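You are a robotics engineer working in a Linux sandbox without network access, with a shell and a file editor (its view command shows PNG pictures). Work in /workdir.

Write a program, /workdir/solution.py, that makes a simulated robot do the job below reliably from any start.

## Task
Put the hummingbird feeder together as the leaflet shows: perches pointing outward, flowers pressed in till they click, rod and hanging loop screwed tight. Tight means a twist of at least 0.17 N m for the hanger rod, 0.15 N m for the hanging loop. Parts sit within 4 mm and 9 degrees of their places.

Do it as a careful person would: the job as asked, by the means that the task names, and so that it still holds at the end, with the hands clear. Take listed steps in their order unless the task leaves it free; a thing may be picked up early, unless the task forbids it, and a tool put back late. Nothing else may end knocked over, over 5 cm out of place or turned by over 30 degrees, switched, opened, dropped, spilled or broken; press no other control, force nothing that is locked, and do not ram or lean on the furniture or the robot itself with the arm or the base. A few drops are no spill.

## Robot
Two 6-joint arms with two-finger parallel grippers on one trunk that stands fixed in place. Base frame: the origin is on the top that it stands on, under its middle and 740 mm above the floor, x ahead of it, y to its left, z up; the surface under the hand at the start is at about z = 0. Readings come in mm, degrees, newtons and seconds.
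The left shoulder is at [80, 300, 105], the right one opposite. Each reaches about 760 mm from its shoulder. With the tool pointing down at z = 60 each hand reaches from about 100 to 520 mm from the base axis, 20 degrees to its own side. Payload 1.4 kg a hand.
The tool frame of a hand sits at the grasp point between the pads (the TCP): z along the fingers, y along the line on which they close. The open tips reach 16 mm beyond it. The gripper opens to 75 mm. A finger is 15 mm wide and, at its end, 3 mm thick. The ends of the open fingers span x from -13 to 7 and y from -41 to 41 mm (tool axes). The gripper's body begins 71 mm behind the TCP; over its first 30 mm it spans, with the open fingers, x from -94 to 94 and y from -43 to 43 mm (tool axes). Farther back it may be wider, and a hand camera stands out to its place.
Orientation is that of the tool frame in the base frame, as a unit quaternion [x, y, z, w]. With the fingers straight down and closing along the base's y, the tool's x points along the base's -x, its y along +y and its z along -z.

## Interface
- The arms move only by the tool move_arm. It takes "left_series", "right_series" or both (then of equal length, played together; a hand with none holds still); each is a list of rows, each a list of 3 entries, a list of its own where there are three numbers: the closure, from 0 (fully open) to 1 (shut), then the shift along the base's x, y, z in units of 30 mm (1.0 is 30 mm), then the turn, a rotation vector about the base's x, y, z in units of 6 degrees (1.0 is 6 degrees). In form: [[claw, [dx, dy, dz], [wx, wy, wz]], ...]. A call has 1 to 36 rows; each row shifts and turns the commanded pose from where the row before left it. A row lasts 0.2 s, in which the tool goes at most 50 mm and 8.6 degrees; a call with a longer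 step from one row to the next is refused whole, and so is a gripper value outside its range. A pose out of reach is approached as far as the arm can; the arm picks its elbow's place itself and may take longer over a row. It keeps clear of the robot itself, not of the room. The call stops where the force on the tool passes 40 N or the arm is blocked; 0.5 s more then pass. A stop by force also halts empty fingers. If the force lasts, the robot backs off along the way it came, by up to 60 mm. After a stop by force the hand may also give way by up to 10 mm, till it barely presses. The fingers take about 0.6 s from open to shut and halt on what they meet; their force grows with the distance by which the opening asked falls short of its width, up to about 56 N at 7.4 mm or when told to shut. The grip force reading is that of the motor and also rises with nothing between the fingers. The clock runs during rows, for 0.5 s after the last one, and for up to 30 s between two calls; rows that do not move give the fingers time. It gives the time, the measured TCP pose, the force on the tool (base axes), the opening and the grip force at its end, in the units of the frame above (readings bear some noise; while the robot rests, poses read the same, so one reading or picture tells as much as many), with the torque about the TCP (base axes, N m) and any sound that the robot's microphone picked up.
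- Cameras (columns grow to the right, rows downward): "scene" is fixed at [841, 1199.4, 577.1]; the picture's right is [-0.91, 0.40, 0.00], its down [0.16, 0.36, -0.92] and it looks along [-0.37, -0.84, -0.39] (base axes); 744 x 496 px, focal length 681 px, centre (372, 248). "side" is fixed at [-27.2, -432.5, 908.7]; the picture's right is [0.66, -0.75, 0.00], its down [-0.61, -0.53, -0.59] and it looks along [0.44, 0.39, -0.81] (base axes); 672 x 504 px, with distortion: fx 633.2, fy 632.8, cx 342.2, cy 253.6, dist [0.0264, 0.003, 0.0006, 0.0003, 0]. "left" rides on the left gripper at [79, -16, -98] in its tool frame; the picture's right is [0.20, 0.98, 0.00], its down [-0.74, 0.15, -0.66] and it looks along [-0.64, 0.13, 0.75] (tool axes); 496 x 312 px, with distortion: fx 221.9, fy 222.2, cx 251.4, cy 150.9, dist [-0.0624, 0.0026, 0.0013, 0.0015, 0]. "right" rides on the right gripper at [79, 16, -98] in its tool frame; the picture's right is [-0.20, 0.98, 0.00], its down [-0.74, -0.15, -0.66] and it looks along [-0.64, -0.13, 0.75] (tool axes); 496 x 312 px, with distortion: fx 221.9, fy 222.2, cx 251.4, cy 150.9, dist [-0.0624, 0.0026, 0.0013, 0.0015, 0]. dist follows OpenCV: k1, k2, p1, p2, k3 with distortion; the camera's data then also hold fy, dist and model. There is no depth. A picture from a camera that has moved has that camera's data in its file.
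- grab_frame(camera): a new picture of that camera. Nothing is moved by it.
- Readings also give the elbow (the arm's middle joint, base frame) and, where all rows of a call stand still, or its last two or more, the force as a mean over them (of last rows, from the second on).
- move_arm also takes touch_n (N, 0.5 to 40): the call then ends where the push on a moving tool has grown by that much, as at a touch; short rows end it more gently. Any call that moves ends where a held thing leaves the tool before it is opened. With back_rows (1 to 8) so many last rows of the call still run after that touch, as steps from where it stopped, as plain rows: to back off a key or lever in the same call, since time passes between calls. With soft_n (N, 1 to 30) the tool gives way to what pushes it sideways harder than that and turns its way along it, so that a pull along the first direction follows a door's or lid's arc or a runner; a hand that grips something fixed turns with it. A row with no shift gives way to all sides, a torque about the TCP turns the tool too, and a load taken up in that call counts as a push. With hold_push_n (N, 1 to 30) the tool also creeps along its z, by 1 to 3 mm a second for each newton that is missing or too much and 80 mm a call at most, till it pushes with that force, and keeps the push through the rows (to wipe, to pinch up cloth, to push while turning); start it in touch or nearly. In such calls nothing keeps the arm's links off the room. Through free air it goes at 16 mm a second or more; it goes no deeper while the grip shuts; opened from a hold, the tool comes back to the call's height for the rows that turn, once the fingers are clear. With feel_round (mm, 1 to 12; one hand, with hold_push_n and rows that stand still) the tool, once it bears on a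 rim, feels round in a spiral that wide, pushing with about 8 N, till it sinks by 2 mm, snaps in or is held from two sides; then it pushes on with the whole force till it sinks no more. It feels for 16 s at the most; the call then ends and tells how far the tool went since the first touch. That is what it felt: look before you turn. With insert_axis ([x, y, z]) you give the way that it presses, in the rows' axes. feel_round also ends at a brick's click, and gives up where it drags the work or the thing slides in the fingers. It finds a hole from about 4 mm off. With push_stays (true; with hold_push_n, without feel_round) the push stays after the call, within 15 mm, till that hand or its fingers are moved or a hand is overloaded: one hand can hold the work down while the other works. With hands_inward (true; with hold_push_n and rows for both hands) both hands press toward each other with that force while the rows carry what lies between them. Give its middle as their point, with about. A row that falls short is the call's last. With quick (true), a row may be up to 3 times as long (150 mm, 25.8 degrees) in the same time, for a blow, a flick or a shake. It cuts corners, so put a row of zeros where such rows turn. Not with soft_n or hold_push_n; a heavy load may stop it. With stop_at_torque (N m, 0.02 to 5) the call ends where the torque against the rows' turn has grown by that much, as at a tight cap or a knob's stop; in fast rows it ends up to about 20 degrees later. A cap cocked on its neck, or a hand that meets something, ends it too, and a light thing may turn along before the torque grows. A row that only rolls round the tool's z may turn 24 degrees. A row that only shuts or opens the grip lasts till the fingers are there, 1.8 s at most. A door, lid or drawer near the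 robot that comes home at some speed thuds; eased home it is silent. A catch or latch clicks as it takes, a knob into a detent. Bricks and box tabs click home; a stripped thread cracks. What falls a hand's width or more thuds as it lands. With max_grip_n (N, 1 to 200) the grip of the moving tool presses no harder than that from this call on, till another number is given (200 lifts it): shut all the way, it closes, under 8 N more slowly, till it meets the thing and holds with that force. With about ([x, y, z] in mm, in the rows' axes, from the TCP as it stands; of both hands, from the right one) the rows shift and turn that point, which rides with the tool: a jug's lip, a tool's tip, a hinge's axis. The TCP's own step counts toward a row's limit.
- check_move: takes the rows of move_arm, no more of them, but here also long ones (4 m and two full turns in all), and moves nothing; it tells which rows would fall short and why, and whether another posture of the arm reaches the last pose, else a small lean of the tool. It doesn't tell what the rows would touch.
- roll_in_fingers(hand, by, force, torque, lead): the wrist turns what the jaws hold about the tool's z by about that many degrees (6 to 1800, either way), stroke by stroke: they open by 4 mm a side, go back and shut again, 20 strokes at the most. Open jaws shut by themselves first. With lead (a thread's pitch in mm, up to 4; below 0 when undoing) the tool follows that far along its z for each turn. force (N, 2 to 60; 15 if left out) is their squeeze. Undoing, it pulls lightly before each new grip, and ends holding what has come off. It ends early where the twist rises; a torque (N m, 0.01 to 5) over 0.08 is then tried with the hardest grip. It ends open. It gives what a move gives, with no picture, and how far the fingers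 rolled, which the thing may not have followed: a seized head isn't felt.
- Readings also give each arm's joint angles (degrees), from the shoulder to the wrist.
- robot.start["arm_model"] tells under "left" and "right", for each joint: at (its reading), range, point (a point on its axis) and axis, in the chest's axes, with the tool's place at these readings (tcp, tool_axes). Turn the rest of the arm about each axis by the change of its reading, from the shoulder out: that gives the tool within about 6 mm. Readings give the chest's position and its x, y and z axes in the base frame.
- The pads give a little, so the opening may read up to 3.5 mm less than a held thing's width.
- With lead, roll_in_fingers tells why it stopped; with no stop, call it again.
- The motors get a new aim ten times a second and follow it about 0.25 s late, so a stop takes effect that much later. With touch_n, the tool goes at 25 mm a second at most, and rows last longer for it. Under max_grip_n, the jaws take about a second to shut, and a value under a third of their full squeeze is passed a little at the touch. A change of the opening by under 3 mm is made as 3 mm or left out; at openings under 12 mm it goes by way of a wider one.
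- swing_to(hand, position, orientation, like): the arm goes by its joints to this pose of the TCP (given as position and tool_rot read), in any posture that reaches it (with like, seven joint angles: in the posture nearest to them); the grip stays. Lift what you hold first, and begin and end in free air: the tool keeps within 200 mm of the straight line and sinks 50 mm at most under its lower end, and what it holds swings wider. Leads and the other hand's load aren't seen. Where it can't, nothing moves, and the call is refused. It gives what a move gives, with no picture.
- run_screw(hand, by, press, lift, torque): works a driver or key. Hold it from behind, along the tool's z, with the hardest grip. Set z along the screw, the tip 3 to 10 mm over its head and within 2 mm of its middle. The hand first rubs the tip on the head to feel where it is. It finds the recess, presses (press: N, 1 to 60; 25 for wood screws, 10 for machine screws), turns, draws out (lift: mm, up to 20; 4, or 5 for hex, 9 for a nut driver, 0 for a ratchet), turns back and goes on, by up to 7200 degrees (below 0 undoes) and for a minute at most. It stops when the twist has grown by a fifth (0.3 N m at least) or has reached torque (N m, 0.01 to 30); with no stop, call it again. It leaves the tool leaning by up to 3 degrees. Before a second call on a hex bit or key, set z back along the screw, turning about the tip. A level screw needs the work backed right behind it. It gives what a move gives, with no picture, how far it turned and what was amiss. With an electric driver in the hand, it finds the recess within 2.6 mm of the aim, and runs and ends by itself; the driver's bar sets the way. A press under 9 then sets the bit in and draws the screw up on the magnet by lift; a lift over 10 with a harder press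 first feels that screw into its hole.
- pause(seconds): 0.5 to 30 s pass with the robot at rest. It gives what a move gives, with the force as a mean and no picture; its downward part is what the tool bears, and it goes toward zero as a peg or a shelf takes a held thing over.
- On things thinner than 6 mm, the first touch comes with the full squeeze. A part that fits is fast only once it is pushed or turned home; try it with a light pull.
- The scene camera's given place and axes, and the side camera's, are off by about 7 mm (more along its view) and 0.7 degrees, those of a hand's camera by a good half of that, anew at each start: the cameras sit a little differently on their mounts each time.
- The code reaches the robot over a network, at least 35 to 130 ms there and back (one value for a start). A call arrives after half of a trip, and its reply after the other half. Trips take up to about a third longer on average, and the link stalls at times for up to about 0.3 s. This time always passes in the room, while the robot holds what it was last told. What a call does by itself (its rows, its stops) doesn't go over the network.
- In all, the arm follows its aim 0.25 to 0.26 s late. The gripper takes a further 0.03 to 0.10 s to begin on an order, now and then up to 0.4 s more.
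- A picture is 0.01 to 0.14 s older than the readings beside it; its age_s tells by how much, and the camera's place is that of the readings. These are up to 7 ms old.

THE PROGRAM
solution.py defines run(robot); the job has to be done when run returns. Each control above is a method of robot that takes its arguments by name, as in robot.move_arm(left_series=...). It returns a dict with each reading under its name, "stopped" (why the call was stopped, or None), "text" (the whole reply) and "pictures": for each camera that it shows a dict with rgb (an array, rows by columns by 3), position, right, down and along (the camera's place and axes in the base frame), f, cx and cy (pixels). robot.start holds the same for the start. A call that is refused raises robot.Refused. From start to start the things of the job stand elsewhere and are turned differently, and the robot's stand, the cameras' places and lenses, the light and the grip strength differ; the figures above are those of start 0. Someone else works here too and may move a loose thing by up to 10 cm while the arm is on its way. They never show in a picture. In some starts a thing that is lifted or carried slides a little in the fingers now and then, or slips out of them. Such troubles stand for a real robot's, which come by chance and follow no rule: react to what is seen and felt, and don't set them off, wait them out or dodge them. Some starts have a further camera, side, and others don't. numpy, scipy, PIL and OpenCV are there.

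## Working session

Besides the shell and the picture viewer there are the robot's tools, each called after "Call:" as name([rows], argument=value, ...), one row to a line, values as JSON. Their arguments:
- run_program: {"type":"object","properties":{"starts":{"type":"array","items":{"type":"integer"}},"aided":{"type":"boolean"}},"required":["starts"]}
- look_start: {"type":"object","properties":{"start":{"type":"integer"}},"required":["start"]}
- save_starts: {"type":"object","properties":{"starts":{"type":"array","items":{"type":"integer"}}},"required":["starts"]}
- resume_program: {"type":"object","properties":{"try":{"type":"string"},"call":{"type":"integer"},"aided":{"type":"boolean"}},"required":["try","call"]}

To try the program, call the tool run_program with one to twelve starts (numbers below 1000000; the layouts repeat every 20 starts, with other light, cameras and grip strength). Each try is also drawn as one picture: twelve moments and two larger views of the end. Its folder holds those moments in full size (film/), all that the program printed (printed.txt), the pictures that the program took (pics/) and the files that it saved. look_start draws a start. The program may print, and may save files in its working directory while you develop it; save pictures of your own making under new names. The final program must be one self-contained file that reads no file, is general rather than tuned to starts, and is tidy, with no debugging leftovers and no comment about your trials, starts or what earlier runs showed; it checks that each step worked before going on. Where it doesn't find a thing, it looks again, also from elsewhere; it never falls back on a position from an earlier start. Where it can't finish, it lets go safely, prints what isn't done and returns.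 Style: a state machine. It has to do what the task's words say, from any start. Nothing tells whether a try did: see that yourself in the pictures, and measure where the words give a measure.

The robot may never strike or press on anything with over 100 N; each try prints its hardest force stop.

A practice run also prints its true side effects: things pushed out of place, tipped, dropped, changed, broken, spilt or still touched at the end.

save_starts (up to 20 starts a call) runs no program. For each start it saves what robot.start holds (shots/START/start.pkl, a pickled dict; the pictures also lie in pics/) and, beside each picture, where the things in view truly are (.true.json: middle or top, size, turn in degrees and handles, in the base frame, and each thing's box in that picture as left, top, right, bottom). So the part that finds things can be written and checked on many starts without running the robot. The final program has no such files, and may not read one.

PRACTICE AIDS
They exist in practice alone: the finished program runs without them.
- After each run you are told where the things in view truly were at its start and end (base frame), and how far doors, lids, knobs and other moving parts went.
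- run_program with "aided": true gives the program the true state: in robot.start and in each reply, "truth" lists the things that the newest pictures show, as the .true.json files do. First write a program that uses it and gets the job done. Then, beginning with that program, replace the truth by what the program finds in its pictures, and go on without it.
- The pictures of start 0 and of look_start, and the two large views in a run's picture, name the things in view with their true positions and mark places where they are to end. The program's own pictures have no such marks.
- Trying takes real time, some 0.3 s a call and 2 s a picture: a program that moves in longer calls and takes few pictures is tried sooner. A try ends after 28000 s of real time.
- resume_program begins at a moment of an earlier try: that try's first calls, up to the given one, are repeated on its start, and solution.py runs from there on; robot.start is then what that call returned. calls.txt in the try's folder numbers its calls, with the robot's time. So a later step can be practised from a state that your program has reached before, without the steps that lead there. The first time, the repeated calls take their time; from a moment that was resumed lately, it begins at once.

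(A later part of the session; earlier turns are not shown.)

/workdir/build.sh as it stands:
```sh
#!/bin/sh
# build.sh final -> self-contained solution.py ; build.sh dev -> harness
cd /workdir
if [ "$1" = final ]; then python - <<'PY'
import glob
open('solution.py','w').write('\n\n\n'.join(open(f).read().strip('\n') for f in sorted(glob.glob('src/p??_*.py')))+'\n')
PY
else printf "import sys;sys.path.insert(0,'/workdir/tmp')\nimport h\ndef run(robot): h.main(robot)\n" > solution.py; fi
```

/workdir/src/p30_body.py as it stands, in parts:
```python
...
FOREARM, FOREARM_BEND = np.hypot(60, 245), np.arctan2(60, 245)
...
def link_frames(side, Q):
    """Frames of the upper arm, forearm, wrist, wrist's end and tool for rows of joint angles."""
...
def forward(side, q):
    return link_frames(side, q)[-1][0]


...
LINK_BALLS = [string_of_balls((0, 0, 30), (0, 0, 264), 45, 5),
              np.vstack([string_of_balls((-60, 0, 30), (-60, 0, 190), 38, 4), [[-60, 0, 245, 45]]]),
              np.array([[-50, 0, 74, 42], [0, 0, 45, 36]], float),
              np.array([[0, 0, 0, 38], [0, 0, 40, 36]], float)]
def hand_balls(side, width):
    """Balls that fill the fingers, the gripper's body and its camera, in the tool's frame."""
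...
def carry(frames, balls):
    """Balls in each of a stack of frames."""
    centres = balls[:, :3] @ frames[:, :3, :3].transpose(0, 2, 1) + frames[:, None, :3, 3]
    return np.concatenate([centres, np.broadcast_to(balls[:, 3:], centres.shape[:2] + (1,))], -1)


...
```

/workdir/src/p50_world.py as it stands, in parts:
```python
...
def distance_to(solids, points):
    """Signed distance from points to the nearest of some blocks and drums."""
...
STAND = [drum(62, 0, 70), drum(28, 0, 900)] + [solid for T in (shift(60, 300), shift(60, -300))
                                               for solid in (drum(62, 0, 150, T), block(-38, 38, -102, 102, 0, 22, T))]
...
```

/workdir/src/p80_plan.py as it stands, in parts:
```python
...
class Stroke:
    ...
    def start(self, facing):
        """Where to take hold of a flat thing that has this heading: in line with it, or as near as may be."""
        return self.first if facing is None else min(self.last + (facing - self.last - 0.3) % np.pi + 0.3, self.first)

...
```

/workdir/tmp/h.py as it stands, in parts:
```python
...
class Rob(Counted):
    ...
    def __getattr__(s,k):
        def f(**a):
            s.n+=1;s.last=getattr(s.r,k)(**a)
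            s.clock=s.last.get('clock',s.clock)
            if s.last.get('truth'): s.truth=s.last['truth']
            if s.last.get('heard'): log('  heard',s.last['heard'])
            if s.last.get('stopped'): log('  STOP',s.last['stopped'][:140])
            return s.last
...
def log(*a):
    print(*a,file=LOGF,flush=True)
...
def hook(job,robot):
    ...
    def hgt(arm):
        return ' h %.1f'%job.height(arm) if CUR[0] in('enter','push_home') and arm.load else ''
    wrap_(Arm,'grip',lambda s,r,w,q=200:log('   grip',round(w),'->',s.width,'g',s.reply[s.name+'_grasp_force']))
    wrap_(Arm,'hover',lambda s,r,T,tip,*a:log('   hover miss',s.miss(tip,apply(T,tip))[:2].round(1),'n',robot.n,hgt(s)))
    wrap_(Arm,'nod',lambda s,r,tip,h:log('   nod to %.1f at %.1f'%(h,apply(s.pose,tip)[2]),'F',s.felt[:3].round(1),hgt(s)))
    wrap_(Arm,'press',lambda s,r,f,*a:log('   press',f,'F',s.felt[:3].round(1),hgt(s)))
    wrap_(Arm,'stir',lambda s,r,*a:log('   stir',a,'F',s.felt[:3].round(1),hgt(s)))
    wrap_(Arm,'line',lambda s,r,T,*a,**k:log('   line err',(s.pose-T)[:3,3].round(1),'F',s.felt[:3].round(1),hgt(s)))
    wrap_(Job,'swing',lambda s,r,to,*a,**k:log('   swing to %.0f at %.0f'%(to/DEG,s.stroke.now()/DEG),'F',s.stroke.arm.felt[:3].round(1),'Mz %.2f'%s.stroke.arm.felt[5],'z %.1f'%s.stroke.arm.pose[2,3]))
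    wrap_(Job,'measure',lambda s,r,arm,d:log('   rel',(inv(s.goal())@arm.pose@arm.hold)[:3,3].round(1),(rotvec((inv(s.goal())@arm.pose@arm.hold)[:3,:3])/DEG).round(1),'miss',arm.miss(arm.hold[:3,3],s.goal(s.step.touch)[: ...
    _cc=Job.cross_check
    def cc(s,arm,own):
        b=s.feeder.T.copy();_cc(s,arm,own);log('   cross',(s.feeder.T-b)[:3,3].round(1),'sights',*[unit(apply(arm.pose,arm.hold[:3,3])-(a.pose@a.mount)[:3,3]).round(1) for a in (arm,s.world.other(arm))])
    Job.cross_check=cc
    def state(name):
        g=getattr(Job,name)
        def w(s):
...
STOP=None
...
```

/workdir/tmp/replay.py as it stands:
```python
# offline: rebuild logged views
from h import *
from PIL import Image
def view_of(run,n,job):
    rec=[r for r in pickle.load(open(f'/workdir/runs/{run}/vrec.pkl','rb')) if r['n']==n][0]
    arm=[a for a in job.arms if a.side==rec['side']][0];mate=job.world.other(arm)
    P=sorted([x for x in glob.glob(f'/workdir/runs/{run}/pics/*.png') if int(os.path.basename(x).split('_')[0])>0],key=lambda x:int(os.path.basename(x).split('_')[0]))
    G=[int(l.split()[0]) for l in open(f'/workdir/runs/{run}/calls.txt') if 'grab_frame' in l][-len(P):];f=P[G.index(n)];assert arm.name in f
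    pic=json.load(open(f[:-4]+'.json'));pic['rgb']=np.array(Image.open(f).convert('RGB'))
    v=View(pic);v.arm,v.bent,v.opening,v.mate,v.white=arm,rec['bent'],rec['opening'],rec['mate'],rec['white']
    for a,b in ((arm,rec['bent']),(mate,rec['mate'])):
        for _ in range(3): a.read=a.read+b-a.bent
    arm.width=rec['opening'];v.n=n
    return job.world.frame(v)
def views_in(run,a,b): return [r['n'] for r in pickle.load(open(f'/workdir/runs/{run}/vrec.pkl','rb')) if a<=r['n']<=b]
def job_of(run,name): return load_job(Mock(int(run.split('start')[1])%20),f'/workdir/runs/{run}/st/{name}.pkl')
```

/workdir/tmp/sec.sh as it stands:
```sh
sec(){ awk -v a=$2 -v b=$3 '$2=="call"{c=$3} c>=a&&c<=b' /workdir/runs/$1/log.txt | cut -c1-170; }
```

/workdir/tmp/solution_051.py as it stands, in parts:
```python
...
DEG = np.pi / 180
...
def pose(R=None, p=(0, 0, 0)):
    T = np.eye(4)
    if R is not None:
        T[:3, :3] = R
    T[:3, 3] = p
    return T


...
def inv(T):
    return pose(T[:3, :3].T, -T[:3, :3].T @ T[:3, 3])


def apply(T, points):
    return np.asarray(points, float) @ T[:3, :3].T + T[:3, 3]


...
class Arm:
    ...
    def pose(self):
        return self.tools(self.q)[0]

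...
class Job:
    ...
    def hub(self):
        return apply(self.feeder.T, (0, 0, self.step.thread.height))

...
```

```bash
cd /workdir && for r in runs/048_start* runs/049_start*; do echo -n "$(basename $r): "; awk '/^screw/{f=1;printf "."; next} /^tighten/{printf "T"} /^take_thread/{printf "|"} /^[a-z]/{f=0} f&&/STOP/{printf "S%s",$5}' $r/log.txt; echo; done; awk '/^screw/{n++} n>=3&&n<=5' runs/049_start10/log.txt | cut -c1-140 | head -30
```

```text
048_start12: |...............................S11T|.......S14|T
048_start13: |.........S14T|.......S16|T
048_start14: |......................S12T|.......S4T
048_start17: |.............................S13T|.......S7T
048_start2: |...............................S12T|.......S16|T
048_start8: |.....................................S4T|.......S16|T
049_start10: |........................................S8T|.......S12T
049_start3: |............................................S7T|T|.......S5T
049_start4: |................................S4T|.......S7T
049_start5: |............................................S10T|.......S13T
049_start7: |.............................S11T|.......S7T
049_start9: |.................................................S8T|.......S7T
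screw call 397 t 789
   grip 0 -> 23.0 g 36.9
   swing to -70 at -70 F [ 2.   2.  -0.1] Mz 0.02 z 75.6
   grip 40 -> 40.0 g 0.1
   swing to -15 at -15 F [-2.8 -2.4 -0.7] Mz -0.01 z 76.6
    fit asm v[402] s 0.72 seen 1964 d [-0.2 -0.2  0.2 -0.  -0.1 -0. ]
  truth [271.0, 9.0, 113.0] 138.0 0 mine [270.2   7.7 113.3] rod-basin 198 loop-rod 36 basin -60
screw call 402 t 800
   grip 0 -> 23.0 g 36.4
   swing to -70 at -69 F [2.2 1.  1. ] Mz 0.05 z 75.9
   grip 40 -> 40.0 g 0.0
   swing to -15 at -15 F [-2.4 -2.4 -0.4] Mz -0.05 z 75.8
    fit asm v[407] s 0.74 seen 2084 d [ 0.2  0.2 -0.4 -0.   0.2 -0.1]
  truth [271.0, 9.0, 113.0] 84.0 0 mine [270.4   7.9 112.8] rod-basin 144 loop-rod 90 basin -60
screw call 407 t 810
   grip 0 -> 23.0 g 33.2
   swing to -70 at -69 F [2.6 1.  1. ] Mz 0.06 z 76.2
   grip 40 -> 40.0 g 0.1
   swing to -15 at -15 F [-2.8 -2.5 -0.4] Mz -0.04 z 76.3
    fit asm v[412] s 0.76 seen 2034 d [-0.4 -0.1  0.2  0.  -0.1 -0.1]
  truth [271.0, 9.0, 113.0] 28.0 0 mine [270.    7.8 112.9] rod-basin 88 loop-rod 146 basin -60
```

```bash
cd /workdir && python - <<'EOF'
s=open('tmp/h.py').read()
s=s.replace("""log('  STOP',s.last['stopped'][:140])""","""log('  STOP',s.last['stopped'][:100],*[(s.last[h+'_wrist_force'],s.last[h+'_ft_torque'],s.last[h+'_joint angles']) for h in('left','right') if h+'_series' in a])
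            if [k for k in s.last if 'out of reach' in k]: log('  SHORT',*[(s.last[h+'_position'],s.last[h+'_joint angles']) for h in('left','right') if h+'_series' in a])""")
s=s.replace("""'z %.1f'%s.stroke.arm.pose[2,3]))""","""'z %.1f'%s.stroke.arm.pose[2,3],'off',(apply(s.stroke.arm.pose@inv(s.stroke.tool),np.zeros(3))-s.hub())[:2].round(1),s.stroke.arm.name[0],'lean %d'%(np.arccos(-s.stroke.tool[2,2])/DEG)))""")
open('tmp/h.py','w').write(s)
EOF
./build.sh dev; cd tmp && python -c "import h"; cat brief.py
```

```text
import sys,re
# compact story of a log
for d in sys.argv[1:]:
    print('==',d);line='';hov=0
    for l in open(f'/workdir/runs/{d}/log.txt'):
        w=l.split()
        if not w: continue
        if w[0]=='plan':
            print(line);m=re.search(r'(left|right) (mount|lay) w ([\d.]+) cost ([\d.inf]+) tilts (\d+) (\d+)',l);line='%s %s %s %s w%s c%s t%s/%s:'%(call,w[1],m[1][0],m[2],m[3],m[4],m[5],m[6])
        elif l[0]!=' ' and len(w)>2 and w[1]=='call':
            call=w[2];st=w[0]
            if st in('search','line_up','find_feeder_again','recover','inspect'): line+=' '+{'search':'S','line_up':'L','find_feeder_again':'FF','recover':'R','inspect':'I'}[st]
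            if st=='screw': line+='s'
            if st=='take_thread': line+=' T'
            if st=='end': line+=' '+l.strip()
        elif w[0]=='cross' and st=='line_up': line+='W'
        elif w[0]=='press' and st=='press_flower' and w[1]!='0': line+=' P%s'%w[1]
        elif w[0]=='hover': line+='h'
        elif w[0]=='nod' and st=='enter': line+='[%s]'%w[-1]
        elif w[0]=='stir': line+='~%s'%w[-1]
        elif w[0]=='press' and st=='push_home' and w[1]!='0': line+=' p%s=%s'%(w[1],w[-1])
        elif w[0]=='heard': line+=' <%s>'%' '.join(w[1:])
        elif w[0]=='TROUBLE': line+=' !!(%s @%s)'%(' '.join(w[1:])[:90],call)
        elif w[0]=='truth' and st=='tighten': line+=' {%s}'%l[l.find('rod-basin'):].strip()
        elif w[0]=='swing' and st=='tighten': line+=' %s:%s'%(w[4],w[w.index('Mz')+1])
        elif w[0]=='STOP' and st in('screw','tighten'): line+='|'
        elif w[0]=='Traceback': line+=' TRACEBACK'
    print(line)
```

Call:
run_program(starts=[36,40,21,42,63,64], aided=true)

```text
start 36: the program ran to its end; ended at 533 s after 247 calls; force stops 0; side effects: none; picture: runs/052_start36/film.png
truly, at the start (base frame, mm): feeder basin middle [416.0, 5.0, 34.0], turned -117.0 degrees; feeder cover middle [307.0, -334.0, 10.0], turned -125.0 degrees; bird perch middle [431.0, 509.0, 6.0], turned -116.0 degrees; bird perch middle [222.0, -10.0, 6.0], turned -18.0 degrees; bird perch middle [106.0, 150.0, 6.0], turned -172.0 degrees; bird perch middle [312.0, 430.0, 6.0], turned -72.0 degrees; ant moat middle [550.0, -387.0, 10.0], turned -75.0 degrees; feeding flower middle [351.0, 142.0, 10.0], turned -17.0 degrees; feeding flower middle [219.0, 134.0, 11.0], turned -156.0 degrees; feeding flower middle [254.0, 337.0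, 11.0], turned 70.0 degrees; feeding flower middle [511.0, 370.0, 11.0], turned -69.0 degrees; hanger rod middle [470.0, -210.0, 66.0], turned -90.0 degrees; hanging loop middle [564.0, -284.0, 8.0], turned 76.0 degrees; leaflet middle [660.0, -22.0, 133.0], turned -90.0 degrees
truly, at the end (base frame, mm): feeder basin middle [340.0, -2.0, 34.0], turned -118.0 degrees; feeder cover middle [307.0, -334.0, 10.0], turned -125.0 degrees; bird perch middle [431.0, 509.0, 6.0], turned -116.0 degrees; bird perch middle [429.0, -49.0, 24.0], turned -28.0 degrees; bird perch middle [106.0, 150.0, 6.0], turned -172.0 degrees; bird perch middle [386.0, 86.0, 24.0], turned 62.0 degrees; ant moat middle [550.0, -387.0, 10.0], turned -75.0 degrees; feeding flower middle [351.0, 142.0, 10.0], turned -17.0 degrees; feeding flower middle [219.0, 134.0, 11.0], turned -156.0 degrees; feeding flower middle [254.0, 337.0, 11.0], turned 70.0 degrees; feeding flower middle [511.0, 370.0, 11.0], turned -69.0 degrees; hanger rod middle [470.0, -210.0, 66.0], turned -90.0 degrees; hanging loop middle [564.0, -284.0, 8.0], turned 76.0 degrees
perch 1 is on
perch 2 is on
approach: no free way for the right arm
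approach: the right arm was stopped: right hand out of reach, approached as far as the arm can
approach: no free way for the right arm
approach: no free way for the right arm
approach: no free way for the right arm
approach: no free way for the right arm
approach: no free way for the right arm
approach: no free way for the right arm
approach: no free way for the right arm
approach: no free way for the right arm
approach: no free way for the right arm
approach: no free way for the right arm
approach: no free way for the right arm
not done: perch, cover, flower, rod, moat, loop

start 40: the program ran to its end; ended at 2045 s after 955 calls; force stops 0; side effects: none; picture: runs/052_start40/film.png
truly, at the start (base frame, mm): feeder basin middle [428.0, 37.0, 34.0], turned -9.0 degrees; feeder cover middle [224.0, -247.0, 10.0], turned -66.0 degrees; bird perch middle [593.0, 464.0, 6.0], turned 56.0 degrees; bird perch middle [498.0, 214.0, 6.0], turned 81.0 degrees; bird perch middle [168.0, 180.0, 6.0], turned 112.0 degrees; bird perch middle [178.0, 259.0, 6.0], turned 154.0 degrees; ant moat middle [504.0, -377.0, 16.0], turned 89.0 degrees; feeding flower middle [265.0, 126.0, 11.0], turned -150.0 degrees; feeding flower middle [234.0, 53.0, 11.0], turned -84.0 degrees; feeding flower middle [502.0, 318.0, 11.0], turned -155.0 degrees; feeding flower middle [275.0, 313.0, 11.0], turned -56.0 degrees; hanger rod middle [470.0, -210.0, 66.0], turned -90.0 degrees; hanging loop middle [510.0, -124.0, 8.0], turned 135.0 degrees; leaflet middle [672.0, 12.0, 133.0], turned -92.0 degrees
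truly, at the end (base frame, mm): feeder basin middle [241.0, -62.0, 34.0], turned -58.0 degrees; feeder cover middle [241.0, -62.0, 44.0], turned -60.0 degrees; bird perch middle [188.0, 24.0, 24.0], turned 122.0 degrees; bird perch middle [326.0, -8.0, 24.0], turned 32.0 degrees; bird perch middle [156.0, -114.0, 24.0], turned -148.0 degrees; bird perch middle [294.0, -147.0, 24.0], turned -58.0 degrees; ant moat middle [241.0, -62.0, 139.0], turned 165.0 degrees; feeding flower middle [216.0, -18.0, 40.0], turned -158.0 degrees; feeding flower middle [266.0, -105.0, 40.0], turned -84.0 degrees; feeding flower middle [284.0, -37.0, 40.0], turned 140.0 degrees; feeding flower middle [198.0, -86.0, 40.0], turned -35.0 degrees; hanger rod middle [241.0, -62.0, 107.0], turned -93.0 degrees; hanging loop middle [241.0, -62.0, 174.0], turned -72.0 degrees
perch 1 is on
perch 2 is on
perch 3 is on
perch 4 is on
cover 1 is on
flower 1 is on
flower 2 is on
flower 3 is on
grasp: the flower is not as it was seen
flower 4 is on
rod 1 is on
tighten: the rod is not tight yet
rod is tight, at about 0.46 N m
moat 1 is on
loop 1 is on
loop is tight, at about 0.36 N m
the feeder is together

start 21: the program ran to its end; ended at 2186 s after 964 calls; force stops 0; side effects: none; picture: runs/052_start21/film.png
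truly, at the start (base frame, mm): feeder basin middle [325.0, -72.0, 34.0], turned 67.0 degrees; feeder cover middle [203.0, -449.0, 10.0], turned -150.0 degrees; bird perch middle [228.0, 289.0, 6.0], turned -80.0 degrees; bird perch middle [274.0, 398.0, 6.0], turned 45.0 degrees; bird perch middle [522.0, 197.0, 6.0], turned 1.0 degrees; bird perch middle [163.0, 100.0, 6.0], turned -171.0 degrees; ant moat middle [451.0, -491.0, 10.0], turned 80.0 degrees; feeding flower middle [529.0, 104.0, 11.0], turned 122.0 degrees; feeding flower middle [305.0, 122.0, 10.0], turned 5.0 degrees; feeding flower middle [528.0, -77.0, 11.0], turned -158.0 degrees; feeding flower middle [433.0, 323.0, 10.0], turned 93.0 degrees; hanger rod middle [470.0, -310.0, 66.0], turned -90.0 degrees; hanging loop middle [235.0, -253.0, 8.0], turned -92.0 degrees; leaflet middle [666.0, -94.0, 133.0], turned -92.0 degrees
truly, at the end (base frame, mm): feeder basin middle [246.0, -33.0, 34.0], turned 90.0 degrees; feeder cover middle [246.0, -33.0, 44.0], turned -94.0 degrees; bird perch middle [346.0, -34.0, 24.0], turned 0.0 degrees; bird perch middle [246.0, -134.0, 24.0], turned -90.0 degrees; bird perch middle [146.0, -33.0, 24.0], turned 180.0 degrees; bird perch middle [247.0, 67.0, 24.0], turned 90.0 degrees; ant moat middle [246.0, -34.0, 139.0], turned 174.0 degrees; feeding flower middle [196.0, -30.0, 40.0], turned 11.0 degrees; feeding flower middle [250.0, 16.0, 40.0], turned 55.0 degrees; feeding flower middle [242.0, -83.0, 40.0], turned -164.0 degrees; feeding flower middle [296.0, -37.0, 40.0], turned 22.0 degrees; hanger rod middle [246.0, -33.0, 107.0], turned -80.0 degrees; hanging loop middle [246.0, -33.0, 174.0], turned 47.0 degrees
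perch 1 is on
perch 2 is on
perch 3 is on
perch 4 is on
cover 1 is on
flower 1 is on
push_home: the left arm was stopped: left hand out of reach, approached as far as the arm can
recover: the left arm was stopped: left hand out of reach, approached as far as the arm can
push_home: the left arm was stopped: left hand out of reach, approached as far as the arm can
recover: the left arm was stopped: left hand out of reach, approached as far as the arm can
push_home: the left arm was stopped: left hand out of reach, approached as far as the arm can
recover: the left arm was stopped: left hand out of reach, approached as far as the arm can
push_home: the left arm was stopped: left hand out of reach, approached as far as the arm can
recover: the left arm was stopped: left hand out of reach, approached as far as the arm can
flower 2 is on
flower 3 is on
flower 4 is on
rod 1 is on
rod is tight, at about 0.26 N m
moat 1 is on
grasp: the right arm was stopped: right hand out of reach, approached as far as the arm can
loop 1 is on
loop is tight, at about 0.36 N m
the feeder is together

start 42: the program ran to its end; ended at 2166 s after 949 calls; force stops 0; side effects: none; picture: runs/052_start42/film.png
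truly, at the start (base frame, mm): feeder basin middle [208.0, -33.0, 34.0], turned 5.0 degrees; feeder cover middle [218.0, -325.0, 10.0], turned 163.0 degrees; bird perch middle [119.0, 124.0, 6.0], turned -77.0 degrees; bird perch middle [386.0, 364.0, 15.0], turned -78.0 degrees; bird perch middle [213.0, 309.0, 6.0], turned 79.0 degrees; bird perch middle [241.0, 408.0, 6.0], turned -162.0 degrees; ant moat middle [457.0, -468.0, 10.0], turned -112.0 degrees; feeding flower middle [459.0, 81.0, 11.0], turned -107.0 degrees; feeding flower middle [428.0, 306.0, 11.0], turned -18.0 degrees; feeding flower middle [424.0, -9.0, 11.0], turned -142.0 degrees; feeding flower middle [437.0, -87.0, 11.0], turned -159.0 degrees; hanger rod middle [420.0, -260.0, 66.0], turned -90.0 degrees; hanging loop middle [354.0, -272.0, 8.0], turned -83.0 degrees; leaflet middle [626.0, -65.0, 133.0], turned -88.0 degrees
truly, at the end (base frame, mm): feeder basin middle [256.0, -17.0, 34.0], turned 33.0 degrees; feeder cover middle [256.0, -17.0, 44.0], turned -147.0 degrees; bird perch middle [311.0, -101.0, 24.0], turned -57.0 degrees; bird perch middle [172.0, -71.0, 24.0], turned -147.0 degrees; bird perch middle [341.0, 37.0, 24.0], turned 33.0 degrees; bird perch middle [202.0, 68.0, 24.0], turned 123.0 degrees; ant moat middle [257.0, -17.0, 139.0], turned 143.0 degrees; feeding flower middle [298.0, 10.0, 40.0], turned 124.0 degrees; feeding flower middle [229.0, 25.0, 40.0], turned -55.0 degrees; feeding flower middle [283.0, -59.0, 40.0], turned -126.0 degrees; feeding flower middle [214.0, -44.0, 40.0], turned -141.0 degrees; hanger rod middle [256.0, -17.0, 107.0], turned -84.0 degrees; hanging loop middle [354.0, -274.0, 7.0], turned -83.0 degrees
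calibrate_arms: the left arm was stopped: left hand out of reach, approached as far as the arm can
perch 1 is on
perch 2 is on
perch 3 is on
perch 4 is on
cover 1 is on
flower 1 is on
flower 2 is on
flower 3 is on
flower 4 is on
rod 1 is on
rod is tight, at about 0.54 N m
approach: the moat is not as it was seen
check_part: the moat does not sit in its place
not done: moat, loop

start 63: the program ran to its end; ended at 1510 s after 766 calls; force stops 0; side effects: none; picture: runs/052_start63/film.png
truly, at the start (base frame, mm): feeder basin middle [417.0, -127.0, 34.0], turned 173.0 degrees; feeder cover middle [297.0, -401.0, 10.0], turned 176.0 degrees; bird perch middle [156.0, 252.0, 6.0], turned -139.0 degrees; bird perch middle [172.0, 192.0, 6.0], turned 65.0 degrees; bird perch middle [333.0, 72.0, 14.0], turned -18.0 degrees; bird perch middle [224.0, -67.0, 6.0], turned 135.0 degrees; ant moat middle [529.0, -478.0, 10.0], turned 34.0 degrees; feeding flower middle [475.0, 303.0, 11.0], turned -72.0 degrees; feeding flower middle [465.0, 161.0, 11.0], turned 39.0 degrees; feeding flower middle [463.0, 59.0, 11.0], turned 14.0 degrees; feeding flower middle [217.0, 37.0, 11.0], turned -5.0 degrees; hanger rod middle [470.0, -310.0, 66.0], turned -90.0 degrees; hanging loop middle [248.0, -168.0, 8.0], turned -12.0 degrees; leaflet middle [669.0, -3.0, 133.0], turned -94.0 degrees
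truly, at the end (base frame, mm): feeder basin middle [339.0, -36.0, 34.0], turned 128.0 degrees; feeder cover middle [339.0, -36.0, 44.0], turned -142.0 degrees; bird perch middle [277.0, 42.0, 24.0], turned 128.0 degrees; bird perch middle [260.0, -98.0, 24.0], turned -142.0 degrees; bird perch middle [402.0, -115.0, 24.0], turned -52.0 degrees; bird perch middle [418.0, 25.0, 24.0], turned 38.0 degrees; ant moat middle [339.0, -37.0, 139.0], turned 102.0 degrees; feeding flower middle [378.0, -5.0, 40.0], turned -79.0 degrees; feeding flower middle [299.0, -67.0, 40.0], turned 35.0 degrees; feeding flower middle [370.0, -76.0, 40.0], turned 8.0 degrees; feeding flower middle [308.0, 3.0, 40.0], turned -7.0 degrees; hanger rod middle [339.0, -36.0, 107.0], turned -60.0 degrees; hanging loop middle [248.0, -168.0, 8.0], turned -12.0 degrees
perch 1 is on
perch 2 is on
perch 3 is on
perch 4 is on
cover 1 is on
flower 1 is on
flower 2 is on
flower 3 is on
flower 4 is on
rod 1 is on
rod is tight, at about 0.42 N m
check_part: the left arm was stopped: left hand out of reach, approached as far as the arm can
recover: the left arm was stopped: left hand out of reach, approached as far as the arm can
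recover: the left arm was stopped: left hand out of reach, approached as far as the arm can
recover: the left arm was stopped: left hand out of reach, approached as far as the arm can
recover: the left arm was stopped: left hand out of reach, approached as far as the arm can
recover: the left arm was stopped: left hand out of reach, approached as far as the arm can
recover: the left arm was stopped: left hand out of reach, approached as far as the arm can
recover: the left arm was stopped: left hand out of reach, approached as far as the arm can
recover: the left arm was stopped: left hand out of reach, approached as far as the arm can
recover: the left arm was stopped: left hand out of reach, approached as far as the arm can
recover: the left arm was stopped: left hand out of reach, approached as far as the arm can
recover: the left arm was stopped: left hand out of reach, approached as far as the arm can
recover: the left arm was stopped: left hand out of reach, approached as far as the arm can
standing down: the left arm was stopped: left hand out of reach, approached as far as the arm can
standing down: no free way for the left arm
not done: loop

start 64: the program ran to its end; ended at 1679 s after 825 calls; force stops 0; side effects: none; picture: runs/052_start64/film.png
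truly, at the start (base frame, mm): feeder basin middle [324.0, -87.0, 34.0], turned 7.0 degrees; feeder cover middle [202.0, -304.0, 10.0], turned 90.0 degrees; bird perch middle [503.0, 67.0, 6.0], turned -151.0 degrees; bird perch middle [264.0, 358.0, 6.0], turned 180.0 degrees; bird perch middle [490.0, -7.0, 6.0], turned 98.0 degrees; bird perch middle [299.0, 132.0, 6.0], turned -35.0 degrees; ant moat middle [505.0, -196.0, 10.0], turned -24.0 degrees; feeding flower middle [525.0, 198.0, 11.0], turned 73.0 degrees; feeding flower middle [482.0, 150.0, 10.0], turned 69.0 degrees; feeding flower middle [503.0, 277.0, 11.0], turned 158.0 degrees; feeding flower middle [503.0, -122.0, 11.0], turned 173.0 degrees; hanger rod middle [470.0, -310.0, 66.0], turned -90.0 degrees; hanging loop middle [535.0, -457.0, 8.0], turned -141.0 degrees; leaflet middle [655.0, -160.0, 133.0], turned -91.0 degrees
truly, at the end (base frame, mm): feeder basin middle [250.0, -17.0, 34.0], turned 7.0 degrees; feeder cover middle [251.0, -17.0, 44.0], turned -170.0 degrees; bird perch middle [238.0, 83.0, 24.0], turned 97.0 degrees; bird perch middle [151.0, -29.0, 24.0], turned -173.0 degrees; bird perch middle [350.0, -5.0, 24.0], turned 7.0 degrees; bird perch middle [263.0, -116.0, 24.0], turned -83.0 degrees; ant moat middle [251.0, -17.0, 139.0], turned -14.0 degrees; feeding flower middle [201.0, -26.0, 40.0], turned 68.0 degrees; feeding flower middle [300.0, -8.0, 40.0], turned 22.0 degrees; feeding flower middle [242.0, 32.0, 40.0], turned 94.0 degrees; feeding flower middle [259.0, -66.0, 40.0], turned -176.0 degrees; hanger rod middle [250.0, -17.0, 107.0], turned -75.0 degrees; hanging loop middle [251.0, -16.0, 174.0], turned 56.0 degrees
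perch 1 is on
perch 2 is on
perch 3 is on
perch 4 is on
cover 1 is on
flower 1 is on
flower 2 is on
flower 3 is on
flower 4 is on
rod 1 is on
rod is tight, at about 0.25 N m
moat 1 is on
loop 1 is on
loop is tight, at about 0.36 N m
the feeder is together
```

```bash
cd /workdir; for s in 36 21 42 63; do echo "== $s"; grep -B4 -A1 "SHORT" runs/052_start$s/log.txt | cut -c1-190 | head -34; done
```

```text
== 36
choose_part call 184 t 431
  plan perch [107. 152.   5.] [-0.6  0.   0.8] right mount w 13.3 cost 2.5 tilts 29 7 to [263.  39.  10.]
approach call 184 t 431
   grip 75 -> 75.0 g 0.0
  SHORT ([171.8, 91.7, 218.4], [89.2, 21.8, 0.0, 65.0, 77.1, 116.3, -56.4])
  TROUBLE the right arm was stopped: right hand out of reach, approached as far as the arm can
== 21
   line err [ 0.  -0.5  3.7] F [-1.2 -0.5  3.4]  h 3.7
   press 3 F [-0.7 -1.1  3.5]  h 4.7
   press 9 F [-1.2 -0.5  8.6]  h 4.8
   press 16 F [-0.8  1.6 14.4]  h 5.4
  SHORT ([185.9, -49.7, 63.9], [88.5, 26.3, 0.0, 95.6, 62.7, 118.1, -79.8])
  TROUBLE the left arm was stopped: left hand out of reach, approached as far as the arm can
recover call 396 t 946
  SHORT ([185.9, -49.7, 63.8], [88.5, 26.3, 0.0, 95.6, 62.6, 118.1, -79.8])
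  TROUBLE the left arm was stopped: left hand out of reach, approached as far as the arm can
--
   line err [0.1 0.2 2.4] F [-1.5 -0.8  4.2]  h 2.4
   press 3 F [-0.5 -0.7  3.6]  h 3.3
   press 9 F [-0.3 -0.2  8.6]  h 3.6
   press 16 F [-0.6  0.1 14.1]  h 4.4
  SHORT ([185.7, -46.7, 65.1], [87.9, 24.1, 0.0, 97.7, 61.4, 116.3, -83.1])
  TROUBLE the left arm was stopped: left hand out of reach, approached as far as the arm can
recover call 420 t 986
  SHORT ([185.7, -46.7, 65.1], [87.9, 24.1, 0.0, 97.7, 61.4, 116.3, -83.1])
  TROUBLE the left arm was stopped: left hand out of reach, approached as far as the arm can
--
push_home call 433 t 1005
   line err [-0.2 -0.4  2.3] F [-1.8 -0.7  3.7]  h 2.3
   press 3 F [-0.2 -0.1  2.3]  h 3.0
   press 9 F [-0.3  1.5  7.3]  h 3.0
  SHORT ([185.6, -45.9, 65.5], [88.3, 23.2, 0.0, 99.3, 60.2, 117.2, -85.0])
  TROUBLE the left arm was stopped: left hand out of reach, approached as far as the arm can
recover call 437 t 1011
  SHORT ([185.6, -45.9, 65.5], [88.3, 23.2, 0.0, 99.3, 60.2, 117.1, -85.0])
  TROUBLE the left arm was stopped: left hand out of reach, approached as far as the arm can
--
push_home call 449 t 1028
   line err [-0.2 -0.2  1.8] F [-1.4 -0.3  3.7]  h 1.8
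   press 3 F [-0.4 -0.9  2.7]  h 2.7
   press 9 F [-0.1 -0.7  8.2]  h 2.8
== 42
   grip 75 -> 75.0 g 0.0
   grip 75 -> 75.0 g 0.1
find_basin call 4 t 4
calibrate_arms call 33 t 82
  SHORT ([190.0, 185.0, 621.2], [42.9, -25.8, 0.0, 45.0, 67.2, 105.6, 106.0])
  TROUBLE the left arm was stopped: left hand out of reach, approached as far as the arm can
== 63
   grip 73 -> 73.7 g 0.1
check_part call 750 t 1489
    fit asm v[751] s 0.73 seen 947 d [ 0.8 -1.  -0.1  0.4 -0.1 -0.1]
    fit moat v[751] s 0.49 seen 260 d [ 0.6  0.4 -0.7  0.8 -0.8  1.6]
  SHORT ([151.3, 158.8, 571.5], [4.1, -32.1, 0.0, 55.3, 61.1, 50.4, 56.9])
  TROUBLE the left arm was stopped: left hand out of reach, approached as far as the arm can
recover call 752 t 1493
  SHORT ([130.4, 167.9, 568.7], [25.0, -19.3, 0.0, 26.3, 86.1, 70.5, 56.7])
  TROUBLE the left arm was stopped: left hand out of reach, approached as far as the arm can
recover call 753 t 1494
  SHORT ([136.9, 169.3, 559.1], [25.5, -19.5, 0.0, 27.8, 87.5, 72.6, 56.7])
  TROUBLE the left arm was stopped: left hand out of reach, approached as far as the arm can
recover call 754 t 1495
  SHORT ([133.0, 169.9, 558.5], [26.4, -20.0, 0.0, 28.1, 87.5, 73.0, 56.7])
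  TROUBLE the left arm was stopped: left hand out of reach, approached as far as the arm can
recover call 755 t 1496
  SHORT ([133.4, 170.3, 550.9], [28.4, -21.2, 0.0, 30.9, 87.5, 74.8, 56.8])
  TROUBLE the left arm was stopped: left hand out of reach, approached as far as the arm can
recover call 756 t 1497
  SHORT ([130.9, 171.6, 555.2], [28.6, -21.0, 0.0, 29.5, 87.5, 75.0, 56.9])
  TROUBLE the left arm was stopped: left hand out of reach, approached as far as the arm can
recover call 757 t 1498
  SHORT ([133.4, 170.0, 551.3], [28.4, -21.2, 0.0, 30.7, 87.5, 74.8, 56.9])
  TROUBLE the left arm was stopped: left hand out of reach, approached as far as the arm can
recover call 758 t 1498
  SHORT ([131.5, 171.7, 550.0], [29.6, -21.7, 0.0, 31.3, 87.5, 75.9, 56.9])
  TROUBLE the left arm was stopped: left hand out of reach, approached as far as the arm can
recover call 759 t 1499
  SHORT ([131.5, 172.1, 547.0], [32.3, -22.0, 0.0, 32.1, 87.6, 78.2, 57.1])
  TROUBLE the left arm was stopped: left hand out of reach, approached as far as the arm can
recover call 760 t 1500
  SHORT ([130.3, 172.8, 545.9], [31.8, -22.6, 0.0, 32.9, 87.5, 77.9, 57.1])
  TROUBLE the left arm was stopped: left hand out of reach, approached as far as the arm can
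recover call 761 t 1501
```

```bash
cd /workdir && python tmp/brief.py 052_start36 052_start42 | cut -c1-420; python - <<'EOF'
import pickle
d=pickle.load(open('/workdir/shots/1/start.pkl','rb'))
for k,v in d['arm_model']['left'].items(): print(k,v if k!='joints' else [(j['at'],j['range']) for j in v])
EOF
```

```text
== 052_start36

69 basin r lay w14 c7.7 t14/14:
92 perch l mount w13.3 c2.3 t28/7: Lh[15.8]hh[15.3]~15.7 LWh[13.5]~8.8 p3=1.3
149 perch r mount w13.3 c2.5 t14/22: Lhh[12.1] p3=3.5
179 perch r mount w13.3 c2.5 t29/7: !!(no free way for the right arm @179) R
184 perch r mount w13.3 c2.5 t29/7: !!(the right arm was stopped: right hand out of reach, approached as far as the arm can @184) R
191 perch r mount w13.3 c2.5 t29/7: !!(no free way for the right arm @191) R
196 perch r mount w13.3 c2.5 t29/7: !!(no free way for the right arm @196) R
201 perch r mount w13.3 c2.5 t29/7: !!(no free way for the right arm @201) R
206 perch r mount w13.3 c2.5 t29/7: !!(no free way for the right arm @206) R
211 perch r mount w13.3 c2.5 t29/7: !!(no free way for the right arm @211) R
216 perch r mount w13.3 c2.5 t29/7: !!(no free way for the right arm @216) R
221 perch r mount w13.3 c2.5 t29/7: !!(no free way for the right arm @221) R
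226 perch r mount w13.3 c2.5 t29/7: !!(no free way for the right arm @226) R
231 perch r mount w13.3 c2.5 t29/7: !!(no free way for the right arm @231) R
236 perch r mount w13.3 c2.5 t29/7: !!(no free way for the right arm @236) R
241 perch r mount w13.3 c2.5 t29/7: !!(no free way for the right arm @241) R end call 247 t 533 cpu 44 wall 389 mem 485
== 052_start42
 !!(the left arm was stopped: left hand out of reach, approached as far as the arm can @33) R S
116 basin l lay w14 c2.8 t15/15:
138 perch l mount w13.3 c1.4 t0/0: Lh[11.3] p3=1.7
161 perch r mount w13.3 c2.1 t22/15: Lhh[11.2] p3=0.1
189 perch l mount w13.3 c2.5 t21/15: Lhh[15.6]hhh[15.1]~15.4 LWhh[11.1] p3=1.6
253 perch l mount w13.3 c6.8 t22/15:
257 perch l lay w13.3 c5.2 t8/7: S
279 perch r mount w13.3 c2.1 t22/15: Lhh[10.5] p3=4.4
317 cover r mount w33.5 c1.1 t7/7: Lhhh[12.3] p3=3.2
347 flower l mount w30 c1.3 t7/7: Lhhh[4.0] p3=1.1 p9=-0.0 <snap> p16=-0.6
380 flower r mount w30 c1.7 t7/7: L Lh[3.8] p3=2.7 p9=2.8 <snap> p16=2.1
409 flower r mount w30 c2.1 t7/7: Lh[5.7] p3=2.7 p9=2.7 <snap> p16=2.3
438 flower l lay w30 c44.9 t37/41: S
461 flower l mount w30 c7.7 t45/44: Lh[3.3] p3=0.8 p9=0.6 p16=1.4h <snap> P10
498 rod r mount w5.5 c1.7 t22/22: Lh[0.8] p3=-0.0 Tssssssssssssssssssssssssssssssss| 182:-0.04 177:0.04 149:0.60 {rod-basin 243 loop-rod 1 basin 33}
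696 moat r mount w49.4 c1.9 t22/22: !!(the moat is not as it was seen @696) R S
710 moat r lay w49.4 c66.2 t7/7: S
732 moat r mount w49.4 c1.8 t22/22: LWh[23.4] p3=-0.4 !!(the moat does not sit in its place @759) R S S S S S S S S S S S S S R end call 949 t 2166 cpu 144 wall 1806 mem 645
at [0.51, 25.14, 0.0, 76.27, 79.25, 89.28, 0.71]
range [[-148.0, 173.0], [-88.0, 118.0], [0.0, 0.0], [2.0, 175.0], [-88.0, 88.0], [2.0, 178.0], [-118.0, 118.0]]
point [[60.0, 300.0, -40.9], [80.0, 299.8, 0.0], [80.0, 299.8, 0.0], [192.1, 298.8, 239.0], [444.2, 296.6, 249.4], [482.8, 296.3, 174.9], [442.9, 296.2, 140.1]]
axis [[0.0, 0.0, -1.0], [0.0088, 1.0, 0.0], [0.0, 0.0, 0.0], [0.0088, 1.0, 0.0], [0.0088, 1.0, 0.0], [0.9999, -0.0088, -0.0115], [0.0116, 0.0125, 0.9999]]
slides [False, False, False, False, False, False, False]
tcp [397.4, 294.4, 9.6]
tool_axes [[-0.9999, -0.0036, 0.0117], [-0.0037, 0.9999, -0.0124], [-0.0116, -0.0125, -0.9999]]
```

```bash
cd /workdir/tmp && cat > s11.py <<'EOF'
from replay import *
def colgap(side,q):
    F=link_frames(side,q);B=[carry(f,b)[0] for f,b in zip(F,LINK_BALLS+[hand_balls(side,40)])]
    return [round(float((distance_to(STAND[:2],b[:,:3])-b[:,3]).min())) for b in B]
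def rad(q): return 20+264*np.sin(q[1])+FOREARM*np.sin(q[1]+q[2]-FOREARM_BEND)+74*np.sin(q[1]+q[2]+q[3])
import re
for run in('052_start36','052_start21','052_start42','052_start63'):
    L=open(f'/workdir/runs/{run}/log.txt').read().split('\n');n=0
    for l,nx in zip(L,L[1:]):
        if 'SHORT' in l and n<(12 if '21' in run else 1):
            n+=1;p,j=eval(l.split('SHORT')[1]);side=1 if 'left' in nx else -1
            q=np.array([-j[0]*side,j[1],j[3],j[4],(j[5]-90)*side,j[6]*side])*DEG
            print(run,side,(q/DEG).round(),'fk',forward(side,q)[:3,3].round(),p,'gaps',colgap(side,q),'r %.0f'%rad(q))
G=[]
for f in glob.glob('/workdir/runs/04[489]_*/vrec.pkl')+glob.glob('/workdir/runs/052_*/vrec.pkl'):
    for r in pickle.load(open(f,'rb')): G.append((min(colgap(r['side'],r['bent'])),colgap(r['side'],r['bent']),round(rad(r['bent'])),f.split('/')[3],r['n'],r['state'],(r['bent']/DEG).round()))
G.sort(key=lambda g:g[0]);print(len(G))
for g in G[:60:3]: print(g[1:])
print(np.percentile([g[0] for g in G],[1,2,5,10,25]))
G.sort(key=lambda g:g[2])
for g in G[:8]: print(g[1:])
print(np.percentile([g[2] for g in G],[0.5,1,2,5,10]))
EOF
python s11.py; . ./sec.sh; cd ..; sec 052_start42 694 775 | grep -v "^    fit moat v\[7[0-2].*, " | cut -c1-150 | head -90
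```

```text
052_start36 -1 [ 89.  22.  65.  77. -26.  56.] fk [106. 102. 187.] [171.8, 91.7, 218.4] gaps [119, -2, 33, 37, 8] r 380
052_start21 1 [-88.  26.  96.  63.  28. -80.] fk [109. -48.  24.] [185.9, -49.7, 63.9] gaps [102, 3, 37, 33, -15] r 371
052_start21 1 [-88.  26.  96.  63.  28. -80.] fk [109. -49.  23.] [185.9, -49.7, 63.8] gaps [102, 3, 37, 33, -15] r 371
052_start21 1 [-88.  24.  98.  61.  26. -83.] fk [107. -47.  26.] [185.7, -46.7, 65.1] gaps [111, 8, 34, 31, -8] r 364
052_start21 1 [-88.  24.  98.  61.  26. -83.] fk [107. -47.  26.] [185.7, -46.7, 65.1] gaps [111, 8, 34, 31, -8] r 364
052_start21 1 [-88.  23.  99.  60.  27. -85.] fk [107. -46.  25.] [185.6, -45.9, 65.5] gaps [114, 5, 29, 26, -10] r 359
052_start21 1 [-88.  23.  99.  60.  27. -85.] fk [107. -46.  25.] [185.6, -45.9, 65.5] gaps [114, 5, 29, 26, -10] r 359
052_start21 1 [-89.  22. 101.  59.  27. -87.] fk [104. -44.  25.] [181.7, -44.6, 65.6] gaps [119, 1, 22, 20, -11] r 354
052_start21 1 [-89.  22. 101.  59.  27. -87.] fk [104. -44.  25.] [181.7, -44.6, 65.6] gaps [119, 1, 22, 20, -11] r 354
052_start21 -1 [ 30. -32. 152.  35. -21. -24.] fk [ 252. -280.   37.] [240.5, -248.6, 25.5] gaps [205, 219, 230, 225, 232] r 153
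052_start42 1 [-43. -26.  45.  67.  16. 106.] fk [228. 260. 620.] [190.0, 185.0, 621.2] gaps [203, 275, 236, 232, 210] r 3
052_start63 1 [ -4. -32.  55.  61. -40.  57.] fk [202. 212. 576.] [151.3, 158.8, 571.5] gaps [207, 233, 235, 221, 179] r -5
5130
([71, -13, 63, 61, 55], 418, '052_start42', 285, 'approach', array([ 92.,  34.,  73.,  74., -20., -85.]))
([191, 47, 49, 51, -1], 264, '048_start14', 846, 'screw', array([-79.,  -3.,  93.,  78.,  37., -72.]))
([191, 48, 51, 52, 1], 265, '048_start14', 836, 'screw', array([-79.,  -4.,  94.,  78.,  37., -72.]))
([191, 50, 52, 53, 2], 264, '048_start14', 856, 'screw', array([-79.,  -4.,  94.,  77.,  37., -72.]))
([147, 3, 14, 12, 69], 335, '052_start21', 854, 'push_home', array([-88.,  15., 105.,  57.,  58.,  92.]))
([151, 4, 14, 13, 69], 335, '052_start21', 837, 'enter', array([-88.,  14., 103.,  59.,  57.,  93.]))
([153, 5, 15, 13, 69], 334, '052_start21', 831, 'line_up', array([-88.,  14., 101.,  63.,  57.,  93.]))
([162, 6, 15, 14, 74], 322, '048_start17', 640, 'enter', array([ 87.,  12., 107.,  57., -60., -89.]))
([196, 68, 10, 48, 7], 179, '044_start5', 206, 'lay_down', array([-105.,  -16.,  150.,   35.,   45.,   98.]))
([114, 7, 41, 41, 45], 379, '052_start21', 165, 'approach', array([ 88.,  23.,  89.,  64., -18., -99.]))
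([130, 8, 26, 20, 70], 343, '049_start7', 671, 'check_part', array([ 87.,  19.,  93.,  79., -54., -78.]))
([120, 8, 33, 30, 43], 362, '052_start21', 428, 'line_up', array([-88.,  22.,  95.,  66.,  27.,  84.]))
([160, 10, 19, 18, 76], 327, '048_start17', 650, 'check_part', array([ 87.,  12., 102.,  63., -59., -89.]))
([173, 72, 86, 87, 17], 338, '044_start1', 368, 'line_up', array([-74.,  11., 102.,  53.,  24., -62.]))
([117, 17, 62, 70, 120], 407, '048_start13', 67, 'calibrate_arms', array([-86.,  23.,  83.,  48.,  48., 109.]))
([139, 18, 33, 30, 80], 340, '049_start7', 640, 'line_up', array([ 85.,  18.,  95.,  74., -52., -83.]))
([130, 19, 36, 31, 81], 343, '049_start7', 666, 'push_home', array([ 85.,  20.,  98.,  71., -54., -81.]))
([150, 20, 37, 37, 57], 350, '044_start7', 47, 'calibrate_arms', array([  85.,   15.,   90.,   67.,  -24., -110.]))
([167, 72, 87, 88, 22], 341, '044_start1', 377, 'enter', array([-75.,  12., 103.,  50.,  25., -64.]))
([166, 73, 88, 89, 23], 342, '044_start1', 383, 'enter', array([-74.,  13., 103.,  51.,  24., -65.]))
[ 20.29  31.    51.    75.   113.  ]
([211, 238, 152, 163, 117], 56, '048_start17', 598, 'line_up', array([-101.,  -66.,  139.,   51.,   42.,   90.]))
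([211, 238, 152, 163, 117], 56, '048_start17', 602, 'enter', array([-101.,  -66.,  139.,   51.,   42.,   90.]))
([211, 238, 152, 163, 117], 56, '048_start17', 607, 'enter', array([-101.,  -66.,  139.,   51.,   42.,   90.]))
([210, 231, 146, 161, 115], 59, '049_start7', 595, 'line_up', array([-108.,  -62.,  135.,   57.,   50.,   83.]))
([210, 231, 146, 161, 115], 59, '049_start7', 601, 'enter', array([-108.,  -62.,  135.,   57.,   50.,   83.]))
([210, 231, 146, 161, 115], 59, '049_start7', 604, 'enter', array([-108.,  -62.,  135.,   57.,   50.,   83.]))
([210, 231, 146, 161, 115], 59, '049_start7', 608, 'enter', array([-108.,  -62.,  135.,   57.,   50.,   83.]))
([210, 231, 146, 161, 115], 59, '049_start7', 611, 'enter', array([-108.,  -62.,  135.,   57.,   50.,   83.]))
[ 94.   110.   124.58 174.45 203.  ]
choose_part call 696 t 1494
  plan moat [ 456. -468.   10.] [-0.  0.  1.] right mount w 49.4 cost 1.9 tilts 22 22 to [257. -17. 130.]
approach call 696 t 1494
   grip 75 -> 75.0 g 0.1
    fit moat v[700] s 0.57 seen 251 d [-1.3  0.1  1.6  0.9  0.5 -4.6]
  TROUBLE the moat is not as it was seen
recover call 700 t 1504
   press 0 F [-0.3 -0.2 -2.6] 
   press 0 F [ 0.4 -0.5  0.7] 
search call 704 t 1509
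take_stock call 710 t 1519
  stock [] leads []
choose_part call 710 t 1519
  plan moat [ 456. -468.   10.] [ 0. -0. -1.] right lay w 49.4 cost 66.2 tilts 7 7 to [ 268. -204.   21.]
approach call 710 t 1519
   grip 75 -> 75.0 g 0.0
    fit moat v[713] s 0.94 seen 250 d [ 0.7  1.4 -3.5  1.  -1.   3.1]
grasp call 713 t 1525
   grip 61 -> 61.9 g 0.1
   line err [-1.6  0.  -4.5] F [-0.4 -0.3  1.1] 
   line err [-2.2 -0.2 -1.1] F [-0.3  1.   3.9] 
   grip 0 -> 49.0 g 40.2
   line err [-0.1  0.1 -5.5] F [ 0.  -0.2 -2. ] 
    fit moat v[720] s 0.90 seen 330 d [ 0.5 -0.6 -0.9  0.5 -0.3  1.1]
lay_down call 720 t 1535
    fit moat v[722] s 0.88 seen 322 d [-0.3 -0.  -0.8 -0.5 -0.3  0.6]
   line err [-1.1 -0.3 -1.5] F [0.3 0.2 1.8] 
   nod to 0.0 at -0.1 F [-1.  -0.4  1. ] 
   grip 73 -> 73.6 g 0.1
  truth [267.0, -203.0, 10.0] 87.0 0 mine [ 266.6 -203.8    9.7] 
search call 726 t 1552
take_stock call 732 t 1562
  stock [] leads []
choose_part call 732 t 1562
  plan moat [ 267. -202.   10.] [-0. -0.  1.] right mount w 49.4 cost 1.8 tilts 22 22 to [257. -17. 130.]
approach call 732 t 1562
   grip 75 -> 73.9 g 0.0
    fit moat v[735] s 0.81 seen 238 d [ 0.3 -0.2  0.1  0.1 -0.7  4.2]
grasp call 735 t 1570
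   grip 61 -> 61.9 g 0.0
   line err [ 0.9  0.1 -1.6] F [-0.5  1.   1.1] 
    fit moat v[738, 735] s 0.79 seen 505 d [-1.2  1.2  1.1  0.9 -0.1  9.3]
   line err [ 2.3 -0.1 -0.2] F [0.8 1.5 0.8] 
   grip 0 -> 49.0 g 39.7
   line err [-0.5 -0.6 -1.1] F [ 0.2 -0.4 -2. ] 
    fit moat v[742] s 0.77 seen 265 d [-0.3  0.5  1.4  0.9  0.9  3.7]
line_up call 742 t 1580
    fit asm v[744] s 0.80 seen 748 d [-2.   1.1 -0.5  0.   0.2 -2. ]
    fit moat v[744] s 0.86 seen 246 d [ 0.4  0.4 -0.4  1.4 -0.1  0.3]
   rel [ 1.  -1.2 46.5] [ 0.  -0.5  2.4] miss [3.4 2.9]
    fit asm v[747] s 0.87 seen 832 d [ 1.3  0.2  0.8  0.1  0.  -0.2]
    fit moat v[747] s 0.91 seen 244 d [ 0.1  0.  -0.1  0.6 -0.3  3.5]
    fit asm v[748] s 0.77 seen 1177 d [ 0.2  1.1  0.2  0.2 -0.4  0.2]
    fit moat v[748] s 0.82 seen 67 d [ 0.3  0.9  0.8 -0.7 -0.8  0.5]
   cross [-1.9 -1.3  1.4] sights [ 0.7  0.5 -0.6] [ 0.3 -0.6 -0.7]
   rel [ 2.6 -1.7 44.2] [-0.2 -1.1  6.1] miss [4. 4.]
enter call 748 t 1596
   hover miss [ 0.  -0.1] n 751  h 35.4
    fit asm v[752] s 0.84 seen 1011 d [ 1.1  1.2 -2.1 -0.1 -0.1  0.1]
    fit moat v[752] s 0.88 seen 241 d [ 0.  -0.1  0.1 -1.8  0.1  2.2]
    fit asm v[753] s 0.81 seen 1179 d [ 0.8  1.   1.8  0.3 -0.2 -0. ]
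    fit moat v[753] s 0.85 seen 55 d [ 0.6 -0.5  1.2 -2.3  0.2  0.6]
   cross [-1.  -0.7  0.9] sights [ 0.7  0.4 -0.6] [ 0.3 -0.6 -0.7]
   rel [-1.4  0.2 36.6] [-0.   0.2  1. ] miss [ 0.2 -0.6]
   nod to 155.4 at 153.9 F [-1.  -1.4 -1. ]  h 23.4
push_home call 754 t 1604
   line err [-0.5 -0.1 -0.4] F [1.6 1.8 2. ]  h -0.4
   press 3 F [-0.2 -0.6  2.8]  h -0.4
   press 0 F [-0.4 -0.8 -1.1] 
   grip 73 -> 73.9 g 0.2
check_part call 759 t 1615
    fit asm v[760] s 0.78 seen 886 d [ 2.1 -0.3 -1.1  0.1  0.1  0.1]
    fit moat v[760] s 0.43 seen 250 d [-0.2  0.  -0.4  2.2  6.8  2.2]
    fit asm v[764, 766, 768] s 0.78 seen 3780 d [-0.1  0.1 -0.3 -0.1 -0.2 -0.3]
    fit moat v[764, 766, 768] s 0.50 seen 546 d [ 0.2  0.1 -0.1  1.4 -0.4  3.2]
  TROUBLE the moat does not sit in its place
recover call 768 t 1639
   press 0 F [-0.  -0.1 -0.2] 
   press 0 F [-0.5  0.6 -0.2] 
search call 772 t 1644
```

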